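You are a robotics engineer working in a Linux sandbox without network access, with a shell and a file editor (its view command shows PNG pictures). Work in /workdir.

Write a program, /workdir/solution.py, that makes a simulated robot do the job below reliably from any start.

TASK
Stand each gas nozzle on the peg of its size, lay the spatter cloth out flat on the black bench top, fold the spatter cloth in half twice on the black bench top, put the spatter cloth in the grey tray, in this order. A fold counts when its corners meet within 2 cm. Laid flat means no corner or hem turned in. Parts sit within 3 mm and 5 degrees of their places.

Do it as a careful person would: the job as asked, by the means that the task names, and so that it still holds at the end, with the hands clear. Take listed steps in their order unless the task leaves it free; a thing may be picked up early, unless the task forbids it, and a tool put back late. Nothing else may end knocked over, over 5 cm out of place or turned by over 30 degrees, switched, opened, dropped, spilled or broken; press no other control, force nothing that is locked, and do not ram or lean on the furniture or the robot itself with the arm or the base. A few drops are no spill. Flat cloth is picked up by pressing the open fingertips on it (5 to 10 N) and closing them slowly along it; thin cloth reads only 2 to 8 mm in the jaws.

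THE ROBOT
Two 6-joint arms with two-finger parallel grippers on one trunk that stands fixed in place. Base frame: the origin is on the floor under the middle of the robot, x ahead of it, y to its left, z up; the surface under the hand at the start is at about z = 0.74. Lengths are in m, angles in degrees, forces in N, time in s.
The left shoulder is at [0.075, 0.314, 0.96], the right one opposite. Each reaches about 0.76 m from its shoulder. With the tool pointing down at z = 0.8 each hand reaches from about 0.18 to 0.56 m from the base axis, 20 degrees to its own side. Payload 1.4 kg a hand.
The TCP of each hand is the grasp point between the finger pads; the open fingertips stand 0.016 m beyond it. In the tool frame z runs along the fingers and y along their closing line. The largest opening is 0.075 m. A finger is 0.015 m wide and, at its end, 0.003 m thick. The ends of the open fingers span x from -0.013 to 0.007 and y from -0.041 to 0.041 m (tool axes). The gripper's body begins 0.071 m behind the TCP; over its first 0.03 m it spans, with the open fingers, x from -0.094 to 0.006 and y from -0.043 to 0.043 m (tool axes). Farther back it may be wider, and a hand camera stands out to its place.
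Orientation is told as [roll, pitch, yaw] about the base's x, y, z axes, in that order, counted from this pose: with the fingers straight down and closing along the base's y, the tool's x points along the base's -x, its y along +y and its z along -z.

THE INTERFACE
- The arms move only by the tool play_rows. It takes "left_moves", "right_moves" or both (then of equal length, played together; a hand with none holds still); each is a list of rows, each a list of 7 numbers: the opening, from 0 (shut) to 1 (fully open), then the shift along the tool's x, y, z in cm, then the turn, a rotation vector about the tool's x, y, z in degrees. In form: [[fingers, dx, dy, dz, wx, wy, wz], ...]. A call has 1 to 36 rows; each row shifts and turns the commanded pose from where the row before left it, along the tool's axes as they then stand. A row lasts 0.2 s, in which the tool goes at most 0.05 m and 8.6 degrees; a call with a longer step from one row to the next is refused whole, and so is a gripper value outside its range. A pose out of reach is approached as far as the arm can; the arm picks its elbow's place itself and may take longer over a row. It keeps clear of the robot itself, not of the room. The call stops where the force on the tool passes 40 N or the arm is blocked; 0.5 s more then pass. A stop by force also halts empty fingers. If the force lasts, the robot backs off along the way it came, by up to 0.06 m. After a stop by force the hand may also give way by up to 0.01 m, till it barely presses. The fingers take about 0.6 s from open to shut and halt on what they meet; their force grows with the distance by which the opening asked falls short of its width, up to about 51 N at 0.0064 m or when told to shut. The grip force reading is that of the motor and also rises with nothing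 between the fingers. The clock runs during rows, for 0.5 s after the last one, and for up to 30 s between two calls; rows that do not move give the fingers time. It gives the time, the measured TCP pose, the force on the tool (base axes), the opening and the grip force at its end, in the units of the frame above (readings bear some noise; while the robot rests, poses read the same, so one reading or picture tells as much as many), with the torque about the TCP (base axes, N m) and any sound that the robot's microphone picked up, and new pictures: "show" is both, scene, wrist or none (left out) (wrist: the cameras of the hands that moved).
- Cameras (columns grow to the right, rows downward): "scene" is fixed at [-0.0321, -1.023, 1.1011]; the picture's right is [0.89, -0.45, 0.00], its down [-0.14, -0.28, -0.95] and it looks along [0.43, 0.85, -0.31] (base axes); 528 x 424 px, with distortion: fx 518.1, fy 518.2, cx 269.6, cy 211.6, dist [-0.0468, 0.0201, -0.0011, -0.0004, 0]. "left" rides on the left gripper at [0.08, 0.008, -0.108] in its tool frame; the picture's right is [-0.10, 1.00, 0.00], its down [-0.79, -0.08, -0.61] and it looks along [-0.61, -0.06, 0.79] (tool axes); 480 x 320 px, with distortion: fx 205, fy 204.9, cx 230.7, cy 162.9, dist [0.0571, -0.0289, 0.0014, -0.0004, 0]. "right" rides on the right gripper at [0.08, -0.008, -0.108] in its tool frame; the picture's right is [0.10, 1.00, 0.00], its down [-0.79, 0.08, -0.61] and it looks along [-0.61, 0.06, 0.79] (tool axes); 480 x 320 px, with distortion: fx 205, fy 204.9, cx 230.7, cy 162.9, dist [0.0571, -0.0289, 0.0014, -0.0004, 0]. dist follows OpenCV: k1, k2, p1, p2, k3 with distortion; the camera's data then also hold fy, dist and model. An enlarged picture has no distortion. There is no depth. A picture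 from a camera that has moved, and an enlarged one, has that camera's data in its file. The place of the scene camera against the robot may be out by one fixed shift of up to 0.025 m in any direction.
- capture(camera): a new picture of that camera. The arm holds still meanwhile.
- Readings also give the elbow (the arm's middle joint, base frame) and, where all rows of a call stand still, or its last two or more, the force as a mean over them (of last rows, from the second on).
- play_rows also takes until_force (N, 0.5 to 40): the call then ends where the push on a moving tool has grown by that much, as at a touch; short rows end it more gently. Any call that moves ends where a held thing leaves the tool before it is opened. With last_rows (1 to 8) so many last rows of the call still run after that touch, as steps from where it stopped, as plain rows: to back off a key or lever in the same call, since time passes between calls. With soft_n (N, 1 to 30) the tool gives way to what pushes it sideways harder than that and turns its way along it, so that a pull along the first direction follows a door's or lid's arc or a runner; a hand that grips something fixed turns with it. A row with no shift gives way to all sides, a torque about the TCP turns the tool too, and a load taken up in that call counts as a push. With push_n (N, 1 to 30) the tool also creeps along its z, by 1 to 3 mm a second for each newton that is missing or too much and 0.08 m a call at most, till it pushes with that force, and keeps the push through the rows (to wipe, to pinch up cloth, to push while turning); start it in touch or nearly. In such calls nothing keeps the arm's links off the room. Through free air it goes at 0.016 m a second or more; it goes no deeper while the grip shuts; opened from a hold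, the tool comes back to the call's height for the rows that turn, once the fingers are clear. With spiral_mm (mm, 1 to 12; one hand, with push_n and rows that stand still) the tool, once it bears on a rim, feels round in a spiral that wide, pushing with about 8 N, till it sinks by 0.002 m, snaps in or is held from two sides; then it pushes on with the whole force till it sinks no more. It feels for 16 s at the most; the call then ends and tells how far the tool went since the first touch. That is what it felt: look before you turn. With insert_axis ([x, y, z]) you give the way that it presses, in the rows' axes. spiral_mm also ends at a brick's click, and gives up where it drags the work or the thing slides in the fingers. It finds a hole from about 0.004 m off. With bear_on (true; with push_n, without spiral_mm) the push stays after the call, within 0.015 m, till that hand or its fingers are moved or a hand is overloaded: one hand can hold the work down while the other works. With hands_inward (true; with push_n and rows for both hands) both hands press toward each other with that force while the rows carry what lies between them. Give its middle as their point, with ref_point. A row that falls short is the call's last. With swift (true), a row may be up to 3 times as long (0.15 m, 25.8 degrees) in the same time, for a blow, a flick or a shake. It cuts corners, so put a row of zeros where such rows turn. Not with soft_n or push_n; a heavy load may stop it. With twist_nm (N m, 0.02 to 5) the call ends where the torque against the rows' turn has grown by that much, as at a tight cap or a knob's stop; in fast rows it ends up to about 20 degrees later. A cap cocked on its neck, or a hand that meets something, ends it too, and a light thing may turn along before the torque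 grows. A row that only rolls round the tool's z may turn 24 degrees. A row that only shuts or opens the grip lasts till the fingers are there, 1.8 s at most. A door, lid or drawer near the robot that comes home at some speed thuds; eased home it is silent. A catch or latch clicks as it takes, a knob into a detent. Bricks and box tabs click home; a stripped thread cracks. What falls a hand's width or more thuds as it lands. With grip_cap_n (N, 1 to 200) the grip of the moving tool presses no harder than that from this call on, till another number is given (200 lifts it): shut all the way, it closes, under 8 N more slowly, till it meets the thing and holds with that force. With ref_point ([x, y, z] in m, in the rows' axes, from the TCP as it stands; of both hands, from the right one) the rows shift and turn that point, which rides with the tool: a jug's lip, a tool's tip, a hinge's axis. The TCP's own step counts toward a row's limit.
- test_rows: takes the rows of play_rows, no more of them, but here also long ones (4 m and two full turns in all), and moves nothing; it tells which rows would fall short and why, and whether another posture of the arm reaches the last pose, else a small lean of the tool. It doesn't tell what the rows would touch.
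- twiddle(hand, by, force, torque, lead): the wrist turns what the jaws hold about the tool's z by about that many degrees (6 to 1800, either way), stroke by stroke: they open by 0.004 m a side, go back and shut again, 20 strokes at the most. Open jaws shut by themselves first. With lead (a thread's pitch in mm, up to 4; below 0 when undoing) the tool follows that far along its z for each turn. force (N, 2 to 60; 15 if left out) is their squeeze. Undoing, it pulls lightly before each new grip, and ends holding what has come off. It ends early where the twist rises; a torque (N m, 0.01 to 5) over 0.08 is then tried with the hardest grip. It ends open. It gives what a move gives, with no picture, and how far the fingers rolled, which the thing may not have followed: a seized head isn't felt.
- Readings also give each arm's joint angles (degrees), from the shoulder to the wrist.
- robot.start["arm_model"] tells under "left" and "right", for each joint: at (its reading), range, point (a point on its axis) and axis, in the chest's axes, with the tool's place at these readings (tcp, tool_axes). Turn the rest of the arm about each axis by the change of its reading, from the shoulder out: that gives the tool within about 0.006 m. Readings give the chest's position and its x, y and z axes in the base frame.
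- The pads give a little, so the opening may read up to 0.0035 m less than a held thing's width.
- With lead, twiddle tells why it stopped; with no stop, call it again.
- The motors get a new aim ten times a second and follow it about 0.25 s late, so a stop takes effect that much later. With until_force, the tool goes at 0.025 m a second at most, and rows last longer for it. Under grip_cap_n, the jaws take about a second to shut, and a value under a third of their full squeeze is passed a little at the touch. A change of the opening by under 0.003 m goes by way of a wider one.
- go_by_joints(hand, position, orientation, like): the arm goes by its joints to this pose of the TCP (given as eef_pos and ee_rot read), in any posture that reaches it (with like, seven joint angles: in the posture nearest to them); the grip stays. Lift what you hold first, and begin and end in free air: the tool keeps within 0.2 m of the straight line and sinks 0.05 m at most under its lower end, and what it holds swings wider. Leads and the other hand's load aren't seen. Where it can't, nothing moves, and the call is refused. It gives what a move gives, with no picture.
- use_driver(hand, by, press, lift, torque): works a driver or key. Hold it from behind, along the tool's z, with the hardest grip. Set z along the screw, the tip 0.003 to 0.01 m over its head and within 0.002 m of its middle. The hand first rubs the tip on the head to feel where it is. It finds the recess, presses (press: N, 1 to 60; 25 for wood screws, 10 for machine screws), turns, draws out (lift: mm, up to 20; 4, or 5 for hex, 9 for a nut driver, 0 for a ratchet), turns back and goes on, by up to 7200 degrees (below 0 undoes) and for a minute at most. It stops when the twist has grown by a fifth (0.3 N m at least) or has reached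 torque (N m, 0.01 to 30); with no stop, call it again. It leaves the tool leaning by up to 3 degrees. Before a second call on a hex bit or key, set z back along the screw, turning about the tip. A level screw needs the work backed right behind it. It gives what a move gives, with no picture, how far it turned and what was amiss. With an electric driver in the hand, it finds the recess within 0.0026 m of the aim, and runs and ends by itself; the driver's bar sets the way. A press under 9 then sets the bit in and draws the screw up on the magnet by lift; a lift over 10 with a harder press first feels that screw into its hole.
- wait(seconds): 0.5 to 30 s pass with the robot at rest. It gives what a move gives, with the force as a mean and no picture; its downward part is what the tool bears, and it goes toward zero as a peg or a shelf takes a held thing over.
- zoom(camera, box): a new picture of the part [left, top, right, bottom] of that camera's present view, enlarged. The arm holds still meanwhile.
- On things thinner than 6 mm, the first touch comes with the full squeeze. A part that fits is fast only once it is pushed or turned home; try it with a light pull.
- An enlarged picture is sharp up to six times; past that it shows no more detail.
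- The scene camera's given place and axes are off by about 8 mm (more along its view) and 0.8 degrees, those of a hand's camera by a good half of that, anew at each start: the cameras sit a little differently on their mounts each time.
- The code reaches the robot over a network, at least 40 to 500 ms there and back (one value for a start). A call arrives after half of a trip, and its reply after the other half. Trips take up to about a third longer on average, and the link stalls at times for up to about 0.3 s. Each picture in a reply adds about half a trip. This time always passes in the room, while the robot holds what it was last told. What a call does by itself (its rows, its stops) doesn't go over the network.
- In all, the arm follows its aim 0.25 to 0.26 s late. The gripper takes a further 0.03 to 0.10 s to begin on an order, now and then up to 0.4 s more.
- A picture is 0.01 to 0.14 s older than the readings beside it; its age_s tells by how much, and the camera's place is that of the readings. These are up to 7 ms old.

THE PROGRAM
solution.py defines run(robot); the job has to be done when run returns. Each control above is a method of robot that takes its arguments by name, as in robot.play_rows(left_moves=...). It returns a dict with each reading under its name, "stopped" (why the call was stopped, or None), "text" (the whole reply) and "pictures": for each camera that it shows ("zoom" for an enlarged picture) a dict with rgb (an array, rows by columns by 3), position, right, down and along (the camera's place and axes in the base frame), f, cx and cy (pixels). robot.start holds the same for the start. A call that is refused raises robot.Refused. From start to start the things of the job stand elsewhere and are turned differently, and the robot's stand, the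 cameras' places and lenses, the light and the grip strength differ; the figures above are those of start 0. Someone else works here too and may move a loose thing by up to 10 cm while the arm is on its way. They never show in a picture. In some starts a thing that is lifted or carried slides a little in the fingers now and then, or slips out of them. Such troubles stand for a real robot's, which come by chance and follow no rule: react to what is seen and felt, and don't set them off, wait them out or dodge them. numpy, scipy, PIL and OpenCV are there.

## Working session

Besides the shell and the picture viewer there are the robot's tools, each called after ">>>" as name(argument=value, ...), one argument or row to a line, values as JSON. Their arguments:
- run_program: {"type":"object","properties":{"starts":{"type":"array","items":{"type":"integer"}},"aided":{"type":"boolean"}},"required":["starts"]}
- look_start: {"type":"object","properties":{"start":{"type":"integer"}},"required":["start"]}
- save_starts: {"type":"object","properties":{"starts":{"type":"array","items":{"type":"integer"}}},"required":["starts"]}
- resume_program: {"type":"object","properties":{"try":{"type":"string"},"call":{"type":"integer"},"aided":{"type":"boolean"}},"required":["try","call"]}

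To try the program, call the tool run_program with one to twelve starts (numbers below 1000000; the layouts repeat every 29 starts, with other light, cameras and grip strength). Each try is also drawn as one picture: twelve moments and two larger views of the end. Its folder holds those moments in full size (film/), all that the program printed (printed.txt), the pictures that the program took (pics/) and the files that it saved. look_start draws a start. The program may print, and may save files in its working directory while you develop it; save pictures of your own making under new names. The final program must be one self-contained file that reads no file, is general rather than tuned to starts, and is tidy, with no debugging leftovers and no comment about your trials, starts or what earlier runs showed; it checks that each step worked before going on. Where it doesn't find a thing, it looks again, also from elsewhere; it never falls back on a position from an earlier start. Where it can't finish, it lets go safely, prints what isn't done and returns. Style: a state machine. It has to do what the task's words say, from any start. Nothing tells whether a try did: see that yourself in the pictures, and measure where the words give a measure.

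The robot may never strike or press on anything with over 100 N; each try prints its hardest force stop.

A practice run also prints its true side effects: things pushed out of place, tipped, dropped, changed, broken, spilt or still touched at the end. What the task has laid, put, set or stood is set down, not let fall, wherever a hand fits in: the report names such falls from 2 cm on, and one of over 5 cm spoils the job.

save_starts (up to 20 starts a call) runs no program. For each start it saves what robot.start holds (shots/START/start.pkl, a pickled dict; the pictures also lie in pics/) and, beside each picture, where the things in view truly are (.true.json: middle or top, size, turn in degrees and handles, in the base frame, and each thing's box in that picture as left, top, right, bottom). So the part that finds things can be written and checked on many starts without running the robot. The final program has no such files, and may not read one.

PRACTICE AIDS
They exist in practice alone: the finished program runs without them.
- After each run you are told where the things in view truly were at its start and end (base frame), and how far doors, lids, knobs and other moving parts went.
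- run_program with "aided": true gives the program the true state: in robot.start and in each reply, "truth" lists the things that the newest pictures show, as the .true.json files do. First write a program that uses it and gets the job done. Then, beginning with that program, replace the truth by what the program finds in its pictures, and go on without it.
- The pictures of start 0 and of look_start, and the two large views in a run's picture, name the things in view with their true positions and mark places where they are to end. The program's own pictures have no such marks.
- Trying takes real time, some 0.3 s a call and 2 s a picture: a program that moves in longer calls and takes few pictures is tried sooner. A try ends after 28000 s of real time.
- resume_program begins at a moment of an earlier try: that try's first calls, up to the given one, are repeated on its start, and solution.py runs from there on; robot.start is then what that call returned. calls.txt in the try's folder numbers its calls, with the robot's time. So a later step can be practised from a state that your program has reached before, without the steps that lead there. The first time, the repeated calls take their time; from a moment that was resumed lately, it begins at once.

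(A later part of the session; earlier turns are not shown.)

View /workdir/view/b.png

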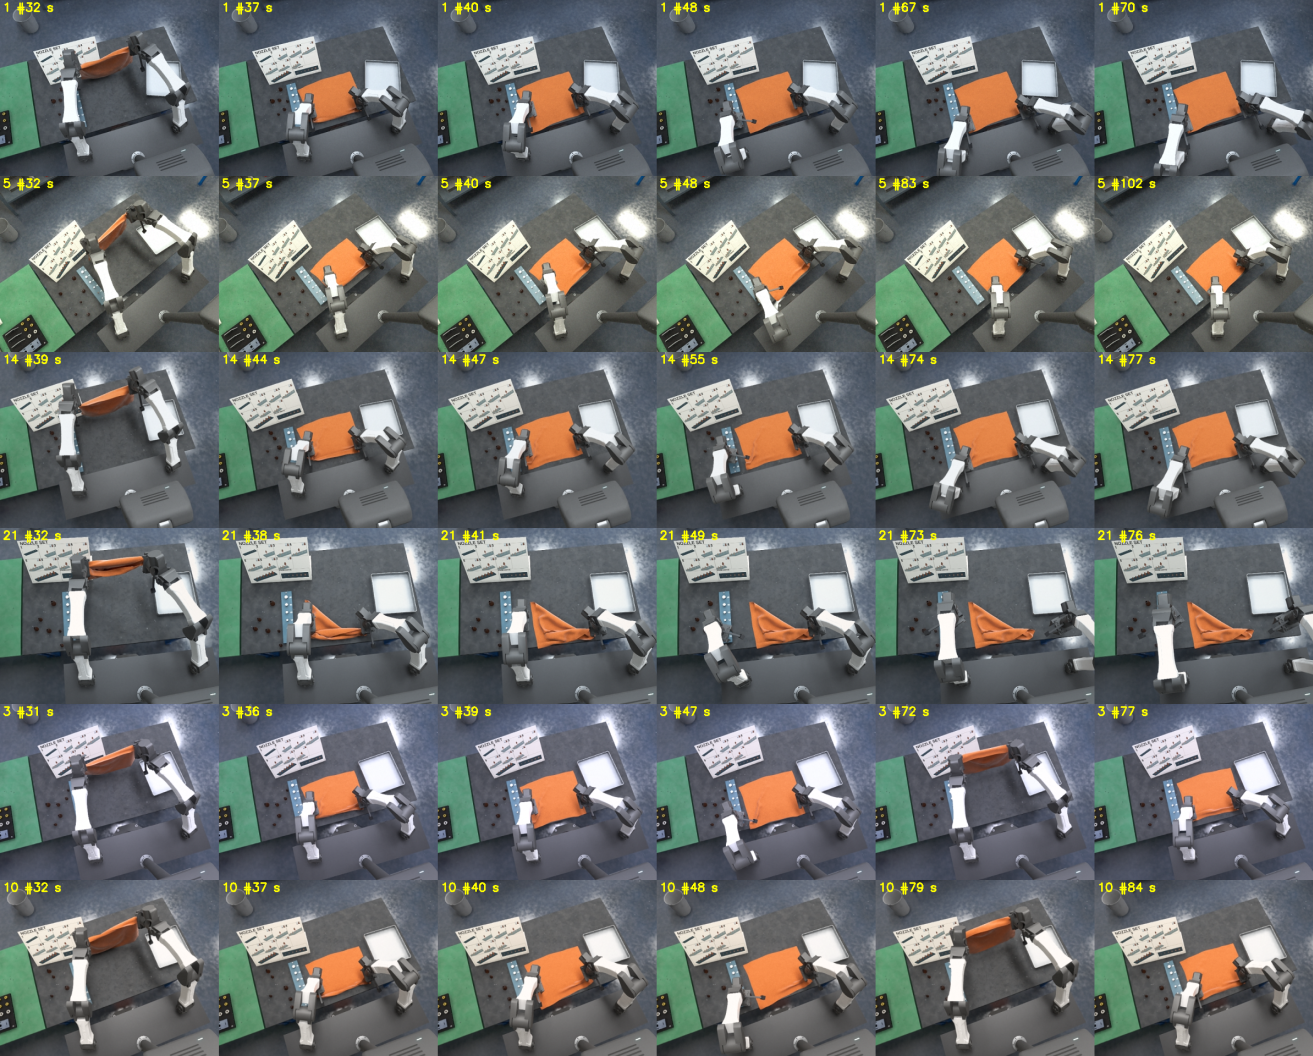

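```bash
cd /workdir; wc -l src/*.py; cat src/10_head.py src/40_hands.py
```

```text
  107 src/10_head.py
  384 src/20_vision.py
  218 src/25_cloth.py
  352 src/30_arm.py
  153 src/40_hands.py
   73 src/50_survey.py
  198 src/60_nozzles.py
  478 src/70_cloth.py
 1963 total
"""Stand the gas nozzles on their pegs, lay the spatter cloth flat, fold it twice
and put it in the grey tray.

Everything is found with the hand cameras. The bolted peg strip serves as the
target that tells how far each hand really lies from its readings. The job is a
state machine (class Job); each state checks its result and names the next one.
"""
import copy

import cv2
import numpy as np
from scipy.ndimage import map_coordinates
from scipy.spatial.transform import Rotation

BENCH = 0.74
STAND = (0.165, 0.85)  # the front edge of the robot's own table: x, z
UP = np.array([0.0, 0.0, 1.0])
FULL_OPENING = 0.075
TIP = 0.016  # how far the fingertips stand beyond the TCP

PLATE = np.array([0.351, 0.0727, 0.011])  # length, width, thickness of the peg strip
PEG_HEIGHT = 0.015
SIZES = (10, 13, 16, 19, 22, 25)
PEG_X = {size: (i - 2.5) * 0.053 - 0.0028 for i, size in enumerate(SIZES)}

LONG, SHORT = 0.44, 0.35  # the sides of the cloth
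TRAY_SIDE, TRAY_HEIGHT = 0.28, 0.035


class Trouble(Exception):
    """A step did not work; the state machine decides what to try next."""


# ---------------------------------------------------------------- geometry

def turn(vector):
    return cv2.Rodrigues(np.asarray(vector, float))[0]


def turn_vector(matrix):
    return Rotation.from_matrix(matrix).as_rotvec()


def from_angles(roll, pitch, yaw):
    matrix = Rotation.from_euler('xyz', [roll, pitch, yaw], degrees=True).as_matrix()
    return matrix @ np.diag([-1.0, 1.0, -1.0])


def pointing(yaw, tilt=0.0):
    """Tool axes with a level closing line and the fingers tilted forward."""
    return from_angles(0.0, -tilt, yaw)


def length(vector):
    return float(np.linalg.norm(vector))


def unit(vector):
    return np.asarray(vector, float) / (length(vector) + 1e-12)


def at(point, z):
    return np.array([point[0], point[1], z], float)


def heading(vector):
    return float(np.degrees(np.arctan2(vector[1], vector[0])))


def direction(degrees):
    return np.array([np.cos(np.radians(degrees)), np.sin(np.radians(degrees))])


def across(vector):
    return np.array([-vector[1], vector[0]])


def wrapped(degrees, period=360.0):
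    return (degrees + period / 2) % period - period / 2


def ring(radius, z, x=0.0, count=32):
    angles = np.linspace(0, 2 * np.pi, count, endpoint=False)
    return np.c_[x + radius * np.cos(angles), radius * np.sin(angles), np.full(count, z)]


def rectangle(middle, yaw, along, wide):
    """Its corners, anticlockwise from the left one at the back end."""
    ahead, left = direction(yaw) * along / 2, across(direction(yaw)) * wide / 2
    return np.asarray(middle[:2]) + np.array([left - ahead, -left - ahead, ahead - left, ahead + left])


def round_trip(corners, count=30):
    """Points all along the sides of a polygon."""
    return np.linspace(corners, np.roll(corners, -1, axis=0), count, endpoint=False).reshape(-1, 2)


def mirrored(point, origin, way):
    offset = point - origin
    return origin + 2 * (offset @ way) * way - offset


def lever(offset):
    """Maps a small shift and turn about a point to one about a point at this offset."""
    matrix = np.eye(6)
    matrix[:3, 3:] = np.cross(np.eye(3), offset).T
    return matrix


# ---------------------------------------------------------------- handling cloth

STILL = [0.0] * 6


class Hands:
    """One or two arms that move in step."""

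    def __init__(self, *arms):
        self.arms, self.link = arms, arms[0].link

    def follow(self, legs, grip, step=0.03, **options):
        """Goes through legs of one pose for each arm."""
        counts, last = [], [arm.pose() for arm in self.arms]
        legs = [[arm.eased(np.asarray(p, float), R) for arm, (p, R) in zip(self.arms, leg)] for leg in legs]
        for leg in legs:
            counts.append(max(row_count(np.subtract(p, p0), turn_vector(R0.T @ R), step)
                              for (p0, R0), (p, R) in zip(last, leg)))
            last = leg
        return self.link.play({arm: arm.rows([(*leg[k], grip) for leg in legs], counts=counts)
                               for k, arm in enumerate(self.arms)}, **options)

    def go(self, legs, grip, step=0.03):
        """Like follow, but makes sure that the hands get there."""
        for _ in range(3):
            stopped = self.follow(legs, grip, step)
            if stopped:
                raise Trouble(f'a move was stopped: {stopped}')
            gaps = [length(arm.pose()[0] - p) for arm, (p, _) in zip(self.arms, legs[-1])]
            if max(gaps) < 0.025:
                return
            legs = legs[-1:]
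        raise Trouble('the hands do not get to their places')

    def hover(self, goals, height, opening):
        """Brings the fingertips over (place, axes), by way of a safe height."""
        ends = [tips_at(place, height, R) for place, R in goals]
        poses, legs = [arm.pose() for arm in self.arms], []
        if max(length((p - end)[:2]) for (p, _), (end, _) in zip(poses, ends)) > 0.06:
            legs.append([(at(p, max(p[2], 0.86)), R) for p, R in poses])
            legs.append([([max(end[0], 0.3), end[1] + 0.02 * arm.side, 0.87], R)
                         for arm, (end, R) in zip(self.arms, ends)])
        self.go(legs + [ends], opening / FULL_OPENING, 0.045)

    def nudge(self, changes, grip, count):
        """Rows that shift and turn each arm's command by a small change (base axes)."""
        moves = {}
        for arm, change in zip(self.arms, changes):
            R = arm.reading()[1]
            moves[arm] = [[grip, *(R.T @ change[:3] * 100 / count),
                           *np.degrees(R.T @ change[3:] / count)]] * count
        return moves

    def play(self, *parts):
        return self.link.play({arm: sum((part[arm] for part in parts), []) for arm in self.arms})

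    def grips(self, values):
        return {arm: [[value, *STILL] for value in values] for arm in self.arms}

    def press(self, goals, opening, force, top):
        """Sets the open fingertips down at (place, axes) so that both bear alike."""
        grip = opening / FULL_OPENING
        slopes = [R[2, 1] for _, R in goals]
        goals = [(place, turn(rolling_axis(R) * arm.roll) @ R)
                 for arm, (place, R) in zip(self.arms, goals)]
        for height, step in ((0.04, 0.03), (0.012, 0.015), (0.012, 0.015)):
            self.follow([[tips_at(place, top + height, R) for place, R in goals]], grip, step)
        gaps = [np.r_[tips_at(place, top, R)[0] - arm.pose()[0], turn_vector(R @ arm.pose()[1].T)]
                for arm, (place, R) in zip(self.arms, goals)]
        presses = [arm.yielding(force) for arm in self.arms]
        self.play(self.nudge(gaps, grip, 4), self.nudge(presses, grip, 6), self.grips([grip] * 2))
        rolls = [0.0] * len(self.arms)
        for _ in range(7):
            changes = []
            for k, arm in enumerate(self.arms):
                lack, lean = force - arm.value('ft_force')[2], arm.tip_moment()
                uneven = abs(lean) > 0.25 * force * opening and lack < force / 2
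                if uneven and rolls[k] is not None:
                    turned = rolls[k] * lean < 0
                    roll = -rolls[k] / 2 if turned else rolls[k] or np.sign(lean) * 0.011
                    rolls[k] = roll if abs(roll) > 0.004 else None
                else:
                    roll = 0.0
                changes.append(arm.yielding(np.clip(lack, -6, 6) * (abs(lack) > 2))
                               + np.r_[0, 0, 0, rolling_axis(arm.pose()[1]) * roll])
            if not np.any(changes):
                break
            self.play(self.nudge(changes, grip, 2), self.grips([grip]))
        for arm, slope in zip(self.arms, slopes):
            arm.roll = float(np.clip(arm.pose()[1][2, 1] - slope, -0.035, 0.035))
        return presses

    def closing(self, arm, count, draw, rise):
        """Rows that shut the jaws; with a draw, that fingertip stands still and higher by the rise."""
        R, width = arm.reading()[1], arm.width
        widths = np.linspace(width, 0, count + 1)
        rolls = np.diff(np.minimum(rise / np.maximum(widths, 0.001), 0.18)) * np.sign(R[:2, 1] @ draw)
        rows = []
        for grip, roll in zip(widths[1:] / FULL_OPENING, rolls):
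            swing = rolling_axis(R) * roll
            shift = at(draw, 0) * width / 2 / count - np.cross(swing, R[:, 2] * TIP)
            rows.append([min(grip, 1.0), *(R.T @ shift * 100), *np.degrees(R.T @ swing)])
            R = turn(swing) @ R
        return rows

    def pinch(self, goals, opening, force=8.0, top=0.002, draws=None, rise=0.0):
        """Presses the open fingertips on the cloth and shuts them slowly along it."""
        presses = self.press(goals, opening, force, top)
        draws = draws or [np.zeros(2)] * len(self.arms)
        for _ in range(3):
            count = int(max(arm.width for arm in self.arms) / 0.0045) + 1
            closing = {arm: self.closing(arm, count, draw, rise) for arm, draw in zip(self.arms, draws)}
            if not self.play(closing, self.grips([0.0] * 2)):
                break
            again = self.nudge(presses, 0.0, 4)
            self.play({arm: [[arm.width / FULL_OPENING, *row[1:]] for row in rows]
                       for arm, rows in again.items()})
        self.play(self.nudge([-press for press in presses], 0.0, 3))

    def let_go(self, opening=0.04, rise=0.08):
        grip = opening / FULL_OPENING
        self.play(self.grips([grip * share for share in (0.25, 0.5, 0.75, 1, 1)]))
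        self.rise(rise, grip)

    def rise(self, height, grip):
        self.follow([[(p + UP * height, R) for p, R in (arm.pose() for arm in self.arms)]], grip, 0.02)

    def set_down(self, goals, top, force):
        """Brings the shut fingertips down on the cloth at (place, axes) to bear with this force."""
        for _ in range(2):
            self.follow([[tips_at(place, top + 0.012, R) for place, R in goals]], 0.0, 0.015)
        changes = [np.r_[0, 0, BENCH + top - arm.tips()[2], 0, 0, 0] + arm.yielding(force)
                   for arm in self.arms]
        self.play(self.nudge(changes, 0.0, 5), self.grips([0.0] * 2))

    def lift_off(self, force, height=0.09):
        self.play(self.nudge([np.r_[0, 0, 0.006, 0, 0, 0] - arm.yielding(force)
                              for arm in self.arms], 0.0, 3))
        self.rise(height, 0.0)

    def slide(self, legs, top, force=4.0):
        """Presses the shut fingertips on the cloth and takes it through legs of (place, axes)."""
        self.hover(legs[0], 0.06, 0.0)
        self.set_down(legs[0], top, force)
        for leg in legs[1:]:
            lacks = [np.clip(force - arm.value('ft_force')[2], -4, 3) for arm in self.arms]
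            goals = [tips_at(place, arm.tips()[2] - BENCH, R) for arm, (place, R) in zip(self.arms, leg)]
            extra = [arm.yielding(0.7 * lack) for arm, lack in zip(self.arms, lacks)]
            self.follow([[(p + more[:3], turn(more[3:]) @ R)
                          for (p, R), more in zip(goals, extra)]], 0.0, 0.012)
        self.lift_off(force)
```

```bash
cd /workdir; cat src/70_cloth.py
```

```text
# ---------------------------------------------------------------- working the cloth

class Pinch:
    """How a corner is taken: the jaws' opening and where they are set against its hems."""

    def __init__(self, opening, along, inward, layers=1):
        self.opening, self.along, self.inward, self.layers = opening, along, inward, layers
        self.top = 0.0015 * layers

    def place(self, corner):
        return corner.inside(self.along, self.inward)

    def goal(self, arm, corner):
        """Both fingertips on the cloth, closing along the first hem."""
        place = self.place(corner)
        return place, arm.tilted(place, wrapped(heading(corner.ways[0]) + 90, 180))

    def find(self, view, guess):
        return guess.on_outline(cloth_edges(view, BENCH + self.top), 0.05)

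    def holds(self, arm):
        return arm.width > 0.0009


class FlapPinch(Pinch):
    """For a corner that lies on top of other cloth."""

    def find(self, view, guess):
        return guess.on_cloth(view)


class EdgePinch:
    """One fingertip stands on the layers; the other pushes their edge toward it from the bench."""

    def __init__(self, opening, bite, rise, least):
        self.opening, self.bite, self.rise, self.least = opening, bite, rise, least
        self.top = max(0.002, rise / 2)

    def goal(self, edge, R):
        inward = edge.ways[1]
        slope = self.rise / self.opening * np.sign(R[:2, 1] @ inward)
        return edge.inside(0, self.bite - self.opening / 2), turn(rolling_axis(R) * slope) @ R

    def holds(self, arm):
        return arm.width > self.least


class ClothWork:
    """Lays the cloth flat, folds it and puts it in the tray."""

    HEM = Pinch(0.045, 0.033, 0.013)
    FLAP = FlapPinch(0.045, 0.031, 0.011, layers=2)
    END = EdgePinch(0.055, 0.044, 0.0025, 0.0009)
    CREASE = EdgePinch(0.052, 0.035, 0.005, 0.005)

    def __init__(self, left, right, room):
        self.left, self.right, self.room = left, right, room
        self.arms = (left, right)
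        self.hands = Hands(left, right)
        self.near = max(0.225, room.strip.point(-PLATE[0] / 2)[0] - 0.007)
        self.middle = room.strip.p[1] - 0.275

    # ---- looking

    def look(self, arm, around=None, margin=0.0):
        view = arm.look(around, margin)
        view.hide(self.room.strip.space())
        return view

    def find_tray(self):
        for x, y, yaw in ((0.08, -0.28, -80), (0.0, -0.42, 0), (0.1, -0.1, -80), (0.15, -0.5, -20)):
            view = self.right.look_from([self.near + x, self.middle + y, 1.01], yaw, 0.0)
            self.room.add(view)
            tray = Tray(view)
            if tray.found:
                self.room.tray = tray
                return
        raise Trouble('the tray is not to be seen')

    def overview(self):
        """The cloth's outline as the left camera sees it."""
        self.right.park()
        views = []
        for x, y, yaw in ((0.03, 0.0, 0), (0.12, 0.1, -25), (0.1, -0.08, 20), (0.05, 0.25, -60)):
            self.left.look_from([self.near + x, max(self.middle, -0.06) + y, 0.99], yaw, 0.0)
            views.append(self.look(self.left))
            self.room.add(views[-1])
            outline = Outline(views)
            if outline.found and outline.whole:
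                break
        if not outline.found:
            raise Trouble('the cloth is not to be seen')
        return outline

    def find_corner(self, arm, guess, pinch):
        """The corner as seen from where the hand is, else from the sides."""
        for yaw in (None, -70 * arm.side, 0, 70 * arm.side):
            if yaw is None and not clear_of_stand(arm.camera(), guess.p - [0.02, 0]):
                continue
            if yaw is not None:
                place = [max(guess.p[0], 0.27), guess.p[1] + 0.02 * np.sign(yaw)]
                arm.travel(*arm.stretched(place, 0.11, pointing(yaw)), height=0.86)
            corner = pinch.find(self.look(arm, [at(guess.p, BENCH)], 0.09), guess)
            if corner is not None:
                return corner
        raise Trouble('a corner of the cloth is not where it was')

    # ---- taking hold

    def take(self, corners, pinch):
        """Pinches the cloth at a corner for each arm named; gives the corners as they lay."""
        corners = dict(corners)
        todo = list(corners)
        for attempt in range(3):
            hands = Hands(*todo)
            hands.hover([pinch.goal(arm, corners[arm]) for arm in todo], 0.075, pinch.opening)
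            for arm in todo:
                corners[arm] = self.find_corner(arm, corners[arm], pinch)
            hands.pinch([pinch.goal(arm, corners[arm]) for arm in todo], pinch.opening,
                        8.0 + attempt, pinch.top)
            todo = [arm for arm in todo if not pinch.holds(arm)]
            if not todo:
                return corners
            Hands(*todo).let_go(pinch.opening, 0.04)
        raise Trouble('the fingers get no hold on the cloth')

    def carry(self, hands, legs, step=0.025):
        hands.go(legs, 0.0, step)
        if min(arm.width for arm in hands.arms) < 0.0004:
            raise Trouble('the cloth has slipped out')

    def abreast(self, places, height, axes):
        """Poses with the fingertips over two places, both tilted forward as far as reach asks."""
        for tilt in range(0, 91, 5):
            forward = turn([0, -np.radians(tilt), 0])
            poses = [tips_at(place, height, forward @ R) for place, R in zip(places, axes)]
            if all(arm.reaches(*pose) for arm, pose in zip(self.arms, poses)):
                return poses
        raise Trouble('the hands do not reach far enough')

    # ---- laying flat

    def choose_place(self):
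        """Picks the place for the flat cloth that leaves the most room round it."""
        clearance = self.room.clearances()

        def worth(y):
            sides = round_trip(rectangle((self.near + SHORT / 2 - 0.015, y), 0, SHORT - 0.03, LONG))
            return min(clearance(sides).min(), 0.04) - 0.05 * abs(y)

        self.middle = max(self.room.strip.p[1] - np.arange(0.24, 0.34, 0.004), key=worth)

    def take_turned_hem(self, outline):
        """Takes the free corner and the flap that the other end of its long hem forms."""
        found = outline.long_hem()
        if found is None:
            raise Trouble('the cloth shows no corner')
        free, flap = found
        flap = Corner(flap.p, flap.ways[::-1])
        first, second = self.arms if flap.p[1] > free.p[1] else self.arms[::-1]
        self.take({first: flap}, self.FLAP)
        place, R = first.tips(), first.pose()[1]
        aside = first.stretched(free.inside(0.32, 0.08), 0.12, pointing(heading(rolling_axis(R)) / 2))
        self.carry(Hands(first), [[tips_at(place, 0.045, R)], [aside]], 0.02)
        self.take({second: free}, self.HEM)
        Hands(second).rise(0.06, 0.0)
        return 0.362, [0.035 * (arm is first) for arm in self.arms]

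    def take_near_hem(self, outline):
        self.take(zip(self.arms, outline.corners()), self.HEM)
        return min(0.372, length(self.left.tips() - self.right.tips()) + 0.005), [0.0, 0.0]

    # ahead of the near hem's place, height, narrowing of the span
    LIFT = [(0.12, 0.2, 0.0), (0.22, 0.34, 0.0), (0.35, 0.34, 0.0), (0.35, 0.31, 0.0)]
    DRAPE = [(0.26, 0.265, 0.0), (0.17, 0.2, 0.0), (0.09, 0.115, 0.0), (-0.005, 0.035, 0.0)]
    LAND = [(0.013, 0.009, 0.02)]
    PACE = 0.02

    def drape(self, span, leads):
        """Lifts the cloth by its near hem till it hangs, and lays it down toward the robot.

        The hands land moving inward, so that the corners beyond the fingers trail outward.
        """
        for path, step in ((self.LIFT, 0.03), (self.DRAPE, self.PACE), (self.LAND, 0.01)):
            self.carry(self.hands, [
                self.abreast([(self.near + x + lead * (height < 0.2), self.middle + arm.side * (span - less) / 2)
                              for arm, lead in zip(self.arms, leads)], height, [pointing(0)] * 2)
                for x, height, less in path], step)
        self.hands.let_go(0.045, 0.07)

    def smooth(self):
        """Presses on both near corners and draws them apart, which undoes the pinches' ridges."""
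        corners = []
        for arm in self.arms:
            guess = Corner(arm.tips()[:2] + [-0.02, 0.025 * arm.side],
                           [np.array([0.0, -arm.side]), np.array([1.0, 0.0])])
            corners.append(self.find_corner(arm, guess, self.HEM))
        starts = [corner.inside(0.013, 0.016) for corner in corners]
        pull = np.clip((LONG - length(corners[0].p - corners[1].p)) / 2, 0, 0.04) + 0.01
        way = unit(starts[0] - starts[1])
        self.hands.slide([[(start + share * (way * pull * arm.side - [0.012, 0]), pointing(0))
                           for arm, start in zip(self.arms, starts)] for share in (0, 0.5, 1)],
                         0.0015, 3.0)

    def lay_flat(self, outline):
        self.choose_place()
        open_out = outline.area > 0.75 * LONG * SHORT
        self.drape(*(self.take_near_hem if open_out else self.take_turned_hem)(outline))

    @staticmethod
    def sides(corners):
        """The lengths of the near, right, far and left side."""
        return np.array([length(corners[k].p - corners[k - 3].p) for k in range(4)])

    def is_flat(self, outline):
        corners = outline.corners()
        return (np.all(self.sides(corners) > np.array([LONG, SHORT] * 2) - 0.014)
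                and max(corner.blunt for corner in corners) < 0.009)

    # ---- the first fold

    RIDGE = 0.045  # the jaws' opening for a pinch in the middle of a side
    LEAD = 0.005
    LAYING = [(0.12, 0.99), (0.32, 0.88), (0.56, 0.65), (0.8, 0.28), (1.0, 0.0)]

    @staticmethod
    def middle_of(first, second, side):
        """The middle of the edge between two corners; the cloth lies on this side of it."""
        way = unit(second.p - first.p)
        return Corner((first.p + second.p) / 2, [way, across(way) * side])

    @staticmethod
    def onto_edge(edge, edges):
        along, inward = ((edges - edge.p) @ np.array(edge.ways).T).T
        inward = inward[(np.abs(along) < 0.015) & (np.abs(inward) < 0.05)]
        if len(inward) == 0:
            raise Trouble('an edge of the cloth is not where it was')
        return Corner(edge.inside(0, np.median(inward)), edge.ways)

    def measure_sides(self, corners):
        """The two corners and the middle of each hand's side, as that hand sees them."""
        sides = {self.left: (corners[0], corners[3]), self.right: (corners[1], corners[2])}
        middles = [self.middle_of(*ends, -arm.side) for arm, ends in sides.items()]
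        self.hands.hover([(edge.inside(0, 0.02), arm.tilted(edge.p, heading(edge.ways[1])))
                          for arm, edge in zip(self.arms, middles)], 0.078, self.RIDGE)
        for k, (arm, ends) in enumerate(sides.items()):
            edges = cloth_edges(self.look(arm), BENCH + 0.0015)
            sides[arm] = [end.on_outline(edges, 0.05, (0.012, 0.07)) or end for end in ends]
            middles[k] = self.onto_edge(self.middle_of(*sides[arm], -arm.side), edges)
        return sides, middles

    def imbalance(self, arm, ends):
        """How much longer the near half of the held side is than the far half, or None."""
        edges, tips = cloth_edges(self.look(arm), BENCH + 0.0015), arm.tips()[:2]
        guesses = [Corner(end.p + unit(tips - end.p) * self.RIDGE * 0.7, end.ways) for end in ends]
        near, far = (guess.on_outline(edges, 0.05, (0.008, 0.05)) for guess in guesses)
        if near is None or far is None:
            return None
        return length(near.p - tips) - length(far.p - tips)

    def take_middles(self, corners):
        """Pinches up a ridge at the middle of each short side; gives the places."""
        sides, middles = self.measure_sides(corners)
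        places = [edge.inside(self.LEAD, 0.02) for edge in middles]
        goals = [(place, arm.tilted(place, heading(edge.ways[1])))
                 for arm, place, edge in zip(self.arms, places, middles)]
        self.hands.hover(goals, 0.06, self.RIDGE)
        self.hands.pinch(goals, self.RIDGE, 8.0, 0.0015)
        self.carry(self.hands, [[tips_at(place, 0.04, R) for place, R in goals]], 0.015)
        self.note = [self.imbalance(arm, sides[arm]) for arm in self.arms]
        return places

    def fold_first(self, corners):
        """Lifts the cloth by the middles of its short sides and lays it down toward the robot.

        The hands come down along an arc, so that both halves trail behind the crease.
        """
        places = self.take_middles(corners)
        end = np.array([max(0.28, self.near), self.middle])
        span = length(self.left.tips()[:2] - self.right.tips()[:2]) + 0.004
        hang = (SHORT - self.RIDGE) / 2 + 0.002
        axes = [pointing(heading(places[1] - places[0]) + half) for half in (0, 180)]
        self.carry(self.hands, [self.abreast(places, height, axes) for height in (0.07, hang + 0.03)], 0.02)

        def leg(share, height):
            tilt = turn([0, -np.radians(25 * share), 0])
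            return self.abreast([end + [(hang + 0.09) * (1 - share), arm.side * span / 2]
                                 for arm in self.arms], height,
                                [tilt @ pointing(-90 * arm.side) for arm in self.arms])

        self.carry(self.hands, [leg(0.0, hang + 0.03)], 0.02)
        self.carry(self.hands, [leg(share, 0.012 + (hang - 0.012) * rise)
                                for share, rise in self.LAYING], 0.015)
        self.hands.let_go(0.025)

    # ---- turning on the bench

    def slide_round(self, start, ends, size, fingers, top):
        """Slides the folded cloth from a (middle, yaw) to the best of the (cost, middle, yaw)."""
        clearance = self.room.clearances()

        def room(middle, yaw):
            sides = round_trip(rectangle(middle, yaw, *size))
            return min(clearance(sides).min(), sides[:, 0].min() - self.near + 0.035, 0.02)

        _, *end = max(ends, key=lambda option: room(*option[1:]) - option[0])
        offsets = np.mgrid[-4:5, -4:9].reshape(2, -1).T * 0.01
        legs = []
        for share in np.linspace(0, 1, 7):
            middle, yaw = (first + (last - first) * share for first, last in zip(start, end))
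            if 0 < share < 1:
                middle = middle + max(offsets, key=lambda o: room(middle + o, yaw) - 0.3 * length(o))
            goals = [fingers(arm, middle, yaw, share) for arm in self.arms]
            legs.append([(place, arm.stretched(place, 0.0, R)[1])
                         for arm, (place, R) in zip(self.arms, goals)])
        self.hands.slide(legs, top)
        return end

    def turn_lengthways(self, corners):
        """Turns the once folded cloth till its long side points ahead."""
        def fingers(arm, middle, yaw, share):
            place = middle - direction(yaw) * 0.125 * arm.side
            return place, arm.leaning(at(place, 0), pointing(yaw + 45 - 45 * arm.side), 20 * share)

        start = (np.mean([corner.p for corner in corners], axis=0),
                 heading(corners[1].p + corners[2].p - corners[0].p - corners[3].p))
        ends = [(1e-4 * abs(yaw + 10) + 0.05 * abs(y),
                 np.array([self.near + np.sin(np.radians(-yaw)) * SHORT / 4 + direction(yaw)[0] * LONG / 2, y]), yaw)
                for y in self.middle + np.arange(-0.2, 0.15, 0.01) for yaw in range(-35, 1, 5)]
        return self.slide_round(start, ends, (LONG, SHORT / 2), fingers, 0.003)

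    def turn_to_tray(self, corners):
        """Turns the twice folded cloth till its last crease faces the tray."""
        def fingers(arm, middle, yaw, share):
            apart = turn(at(across(direction(yaw)), 0) * np.radians(8) * arm.side)
            return middle + direction(yaw) * 0.075 * arm.side, apart @ pointing(yaw - 50)

        tray = self.room.tray
        start = (np.mean([corner.p for corner in corners], axis=0),
                 heading(corners[2].p + corners[3].p - corners[0].p - corners[1].p))
        ends = [(4e-4 * abs(off) + 0.1 * (far - 0.3) + 0.1 * abs(aside),
                 tray.p + direction(tray.yaw + 90 + off) * far + [aside, 0], tray.yaw + 90 + off)
                for off in range(-20, 21, 5) for far in (0.3, 0.32) for aside in (-0.03, 0, 0.03)]
        return self.slide_round(start, ends, (LONG / 2, SHORT / 2), fingers, 0.005)

    # ---- the second fold

    INSET = 0.02  # of the fingers from the long sides
    DRAW = 0.9
    OVER = np.array([-0.028, 0.004])

    def facing(self, places, height, way):
        """Poses of both hands that face each other and close along the way."""
        return [tips_at(place, height, pointing(heading(way) - 90 * arm.side, 28))
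                for arm, place in zip(self.arms, places)]

    def take_end(self, corners, way, pinch):
        """Pinches all layers at the near end; gives the corners as they lay."""
        ends = list(corners[:2])
        axes = [R for _, R in self.facing([end.p for end in ends], 0.0, way)]

        def goals():
            return [pinch.goal(Corner(end.p - across(way) * arm.side * self.INSET, [across(way), way]), R)
                    for arm, end, R in zip(self.arms, ends, axes)]

        self.hands.hover(goals(), 0.06, pinch.opening)
        for k, arm in enumerate(self.arms):
            edges = cloth_edges(self.look(arm, [at(ends[k].p, BENCH)], 0.07), BENCH + pinch.top * 1.5)
            ends[k] = ends[k].on_outline(edges, 0.05) or ends[k]
        self.hands.pinch(goals(), pinch.opening, 9.0, pinch.top, [way * self.DRAW] * 2, pinch.rise)
        return ends

    def find_far_end(self, guesses, within):
        """The far corners, each as its own hand sees it, else as the other hand does."""
        edges = [cloth_edges(self.look(arm)) for arm in self.arms]
        return [guess.on_outline(edges[k], within, (0.01, 0.06))
                or guess.on_outline(edges[1 - k], within, (0.01, 0.06))
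                for k, guess in enumerate(guesses)]

    def lower_halves(self, far, way):
        """The length of the cloth between the crease and the far end, at each hand's side."""
        lengths = []
        for arm, corner in zip(self.arms, far):
            edges = cloth_edges(self.look(arm), BENCH + 0.008) - corner.p
            side = edges[np.abs(edges @ across(way) * arm.side + 0.015) < 0.025]
            lengths.append(-(side @ way).min() if len(side) else np.nan)
        return lengths

    def fold_second(self, corners):
        """Carries the near end over onto the far end, which the lift first draws into reach."""
        way = unit(corners[0].ways[1] + corners[1].ways[1])
        ends = self.take_end(corners, way, self.END)
        tips = np.array([arm.tips()[:2] for arm in self.arms])
        holds = np.array([[(end.p - place) @ way, (place - ends[0].p) @ across(way)]
                          for place, end in zip(tips, ends)]) + self.OVER
        base = tips - way * max(0.0, tips[:, 0].min() - 0.265) / way[0]
        self.carry(self.hands, [self.facing(tips, 0.05, way)], 0.015)
        self.carry(self.hands, [self.facing(base + way * ahead, height, way) for ahead, height in
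                                ((0.0, 0.1), (0.0, 0.25), (0.01, 0.17), (0.06, 0.12))], 0.02)
        far = [Corner(place + way * 0.24 + across(way) * arm.side * 0.025,
                      [-across(way) * arm.side, -way]) for arm, place in zip(self.arms, base)]
        for within, path in ((0.1, ((0.08, 0.08), (0.035, 0.045))), (0.03, ((0.012, 0.022), (0.0, 0.018)))):
            found = self.find_far_end(far, within)
            if found[0] is None and within > 0.05:
                raise Trouble('the far end of the cloth is not to be seen')
            far[0] = found[0] or far[0]
            if None not in found and abs(length(found[0].p - found[1].p) - SHORT / 2) < 0.03:
                way = -across(unit(found[0].p - found[1].p))
            far[1] = Corner(far[0].p - across(way) * SHORT / 2, far[1].ways)
            goals = far[0].p + holds @ np.array([way, across(way)])
            self.carry(self.hands, [self.facing(goals - way * short, height, way) for short, height in path],
                       0.015)
        self.hands.follow([self.facing(goals, 0.016, way)], 0.0, 0.01)
        self.note = self.lower_halves(far, way)
        self.comb_out(goals, way)
        return far[0].p - way * LONG / 4 - across(way) * SHORT / 4, way

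    COMB = (0.009, 0.011, 0.095)

    def comb_out(self, places, way):
        """Lets the end go. The right hand holds the cloth down while the left jaws draw it flat."""
        left, right = Hands(self.left), Hands(self.right)
        play, height, far = self.COMB
        right.play(right.grips([0.1, 0.2, 0.3, 0.3]))
        right.go([self.facing(places + way * ahead, up, way)[1:]
                  for ahead, up in ((0.025, 0.02), (0.05, 0.05), (0.05, 0.11))], 0.3, 0.012)
        pin, R = places[0] - way * 0.11 - across(way) * 0.015, pointing(heading(way) + 90, 30)
        right.go([[tips_at(pin - across(way) * aside, up, R)]
                  for aside, up in ((0.1, 0.11), (0.0, 0.07))], 0.0, 0.025)
        right.set_down([(pin, R)], 0.005, 6.0)
        grip = (self.left.width + play) / FULL_OPENING
        left.play(left.grips([grip] * 3))
        for share in (0.5, 1.0):
            left.follow([self.facing(places + way * far * share, height, way)[:1]], grip, 0.006)
        left.play(left.grips([0.3, 0.4, 0.4]))
        left.follow([self.facing(places + way * (far + 0.02), up, way)[:1] for up in (0.03, 0.1)], 0.4, 0.015)
        right.lift_off(6.0)

    # ---- into the tray

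    def packet(self, place):
        """The folded cloth's outline as the right camera sees it."""
        self.left.park()
        self.right.look_from(at(place - [0.05, 0.03], 0.95), 0, 0.0)
        outline = Outline([self.look(self.right)], BENCH + 0.005)
        if not outline.found:
            raise Trouble('the cloth is not to be seen')
        return outline

    def put_in_tray(self, corners, side=0):
        """Draws the folded cloth by the middle of its last crease low over the tray's rim."""
        arm, tray, pinch = self.right, self.room.tray, self.CREASE
        hands, edge = Hands(arm), self.middle_of(corners[side], corners[side + 1], 1)
        if self.room.clearances()([edge.inside(0, -0.02)])[0] < 0.015:
            raise Trouble('the folded cloth lies too near the tray')
        for attempt in range(3):
            R = arm.tilted(edge.p, heading(edge.ways[0]))
            hands.hover([pinch.goal(edge, R)], 0.075, pinch.opening)
            view = self.look(arm, [at(edge.p, BENCH)], 0.07)
            edge = self.onto_edge(edge, cloth_edges(view, BENCH + 0.008))
            hands.pinch([pinch.goal(edge, R)], pinch.opening, 8.0 + attempt, pinch.top,
                        [edge.ways[1] * self.DRAW], pinch.rise)
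            if pinch.holds(arm):
                break
            hands.let_go(pinch.opening, 0.04)
        else:
            raise Trouble('the fingers get no hold on the folded cloth')
        start, end = arm.tips()[:2], tray.p + tray.way * (0.075 - 0.015 * side)
        yaws = heading(edge.ways[0]), tray.yaw
        legs = [[arm.stretched(start + (end - start) * share, height,
                               pointing(np.interp(share, (0, 1), yaws)))]
                for share, height in ((0.0, 0.03), (0.05, 0.07), (0.2, 0.08), (0.8, 0.08), (1.0, 0.05),
                                      (1.0, 0.022))]
        self.carry(hands, legs[:5], 0.02)
        self.carry(hands, legs[5:], 0.015)
        hands.let_go(0.03, 0.14)
```

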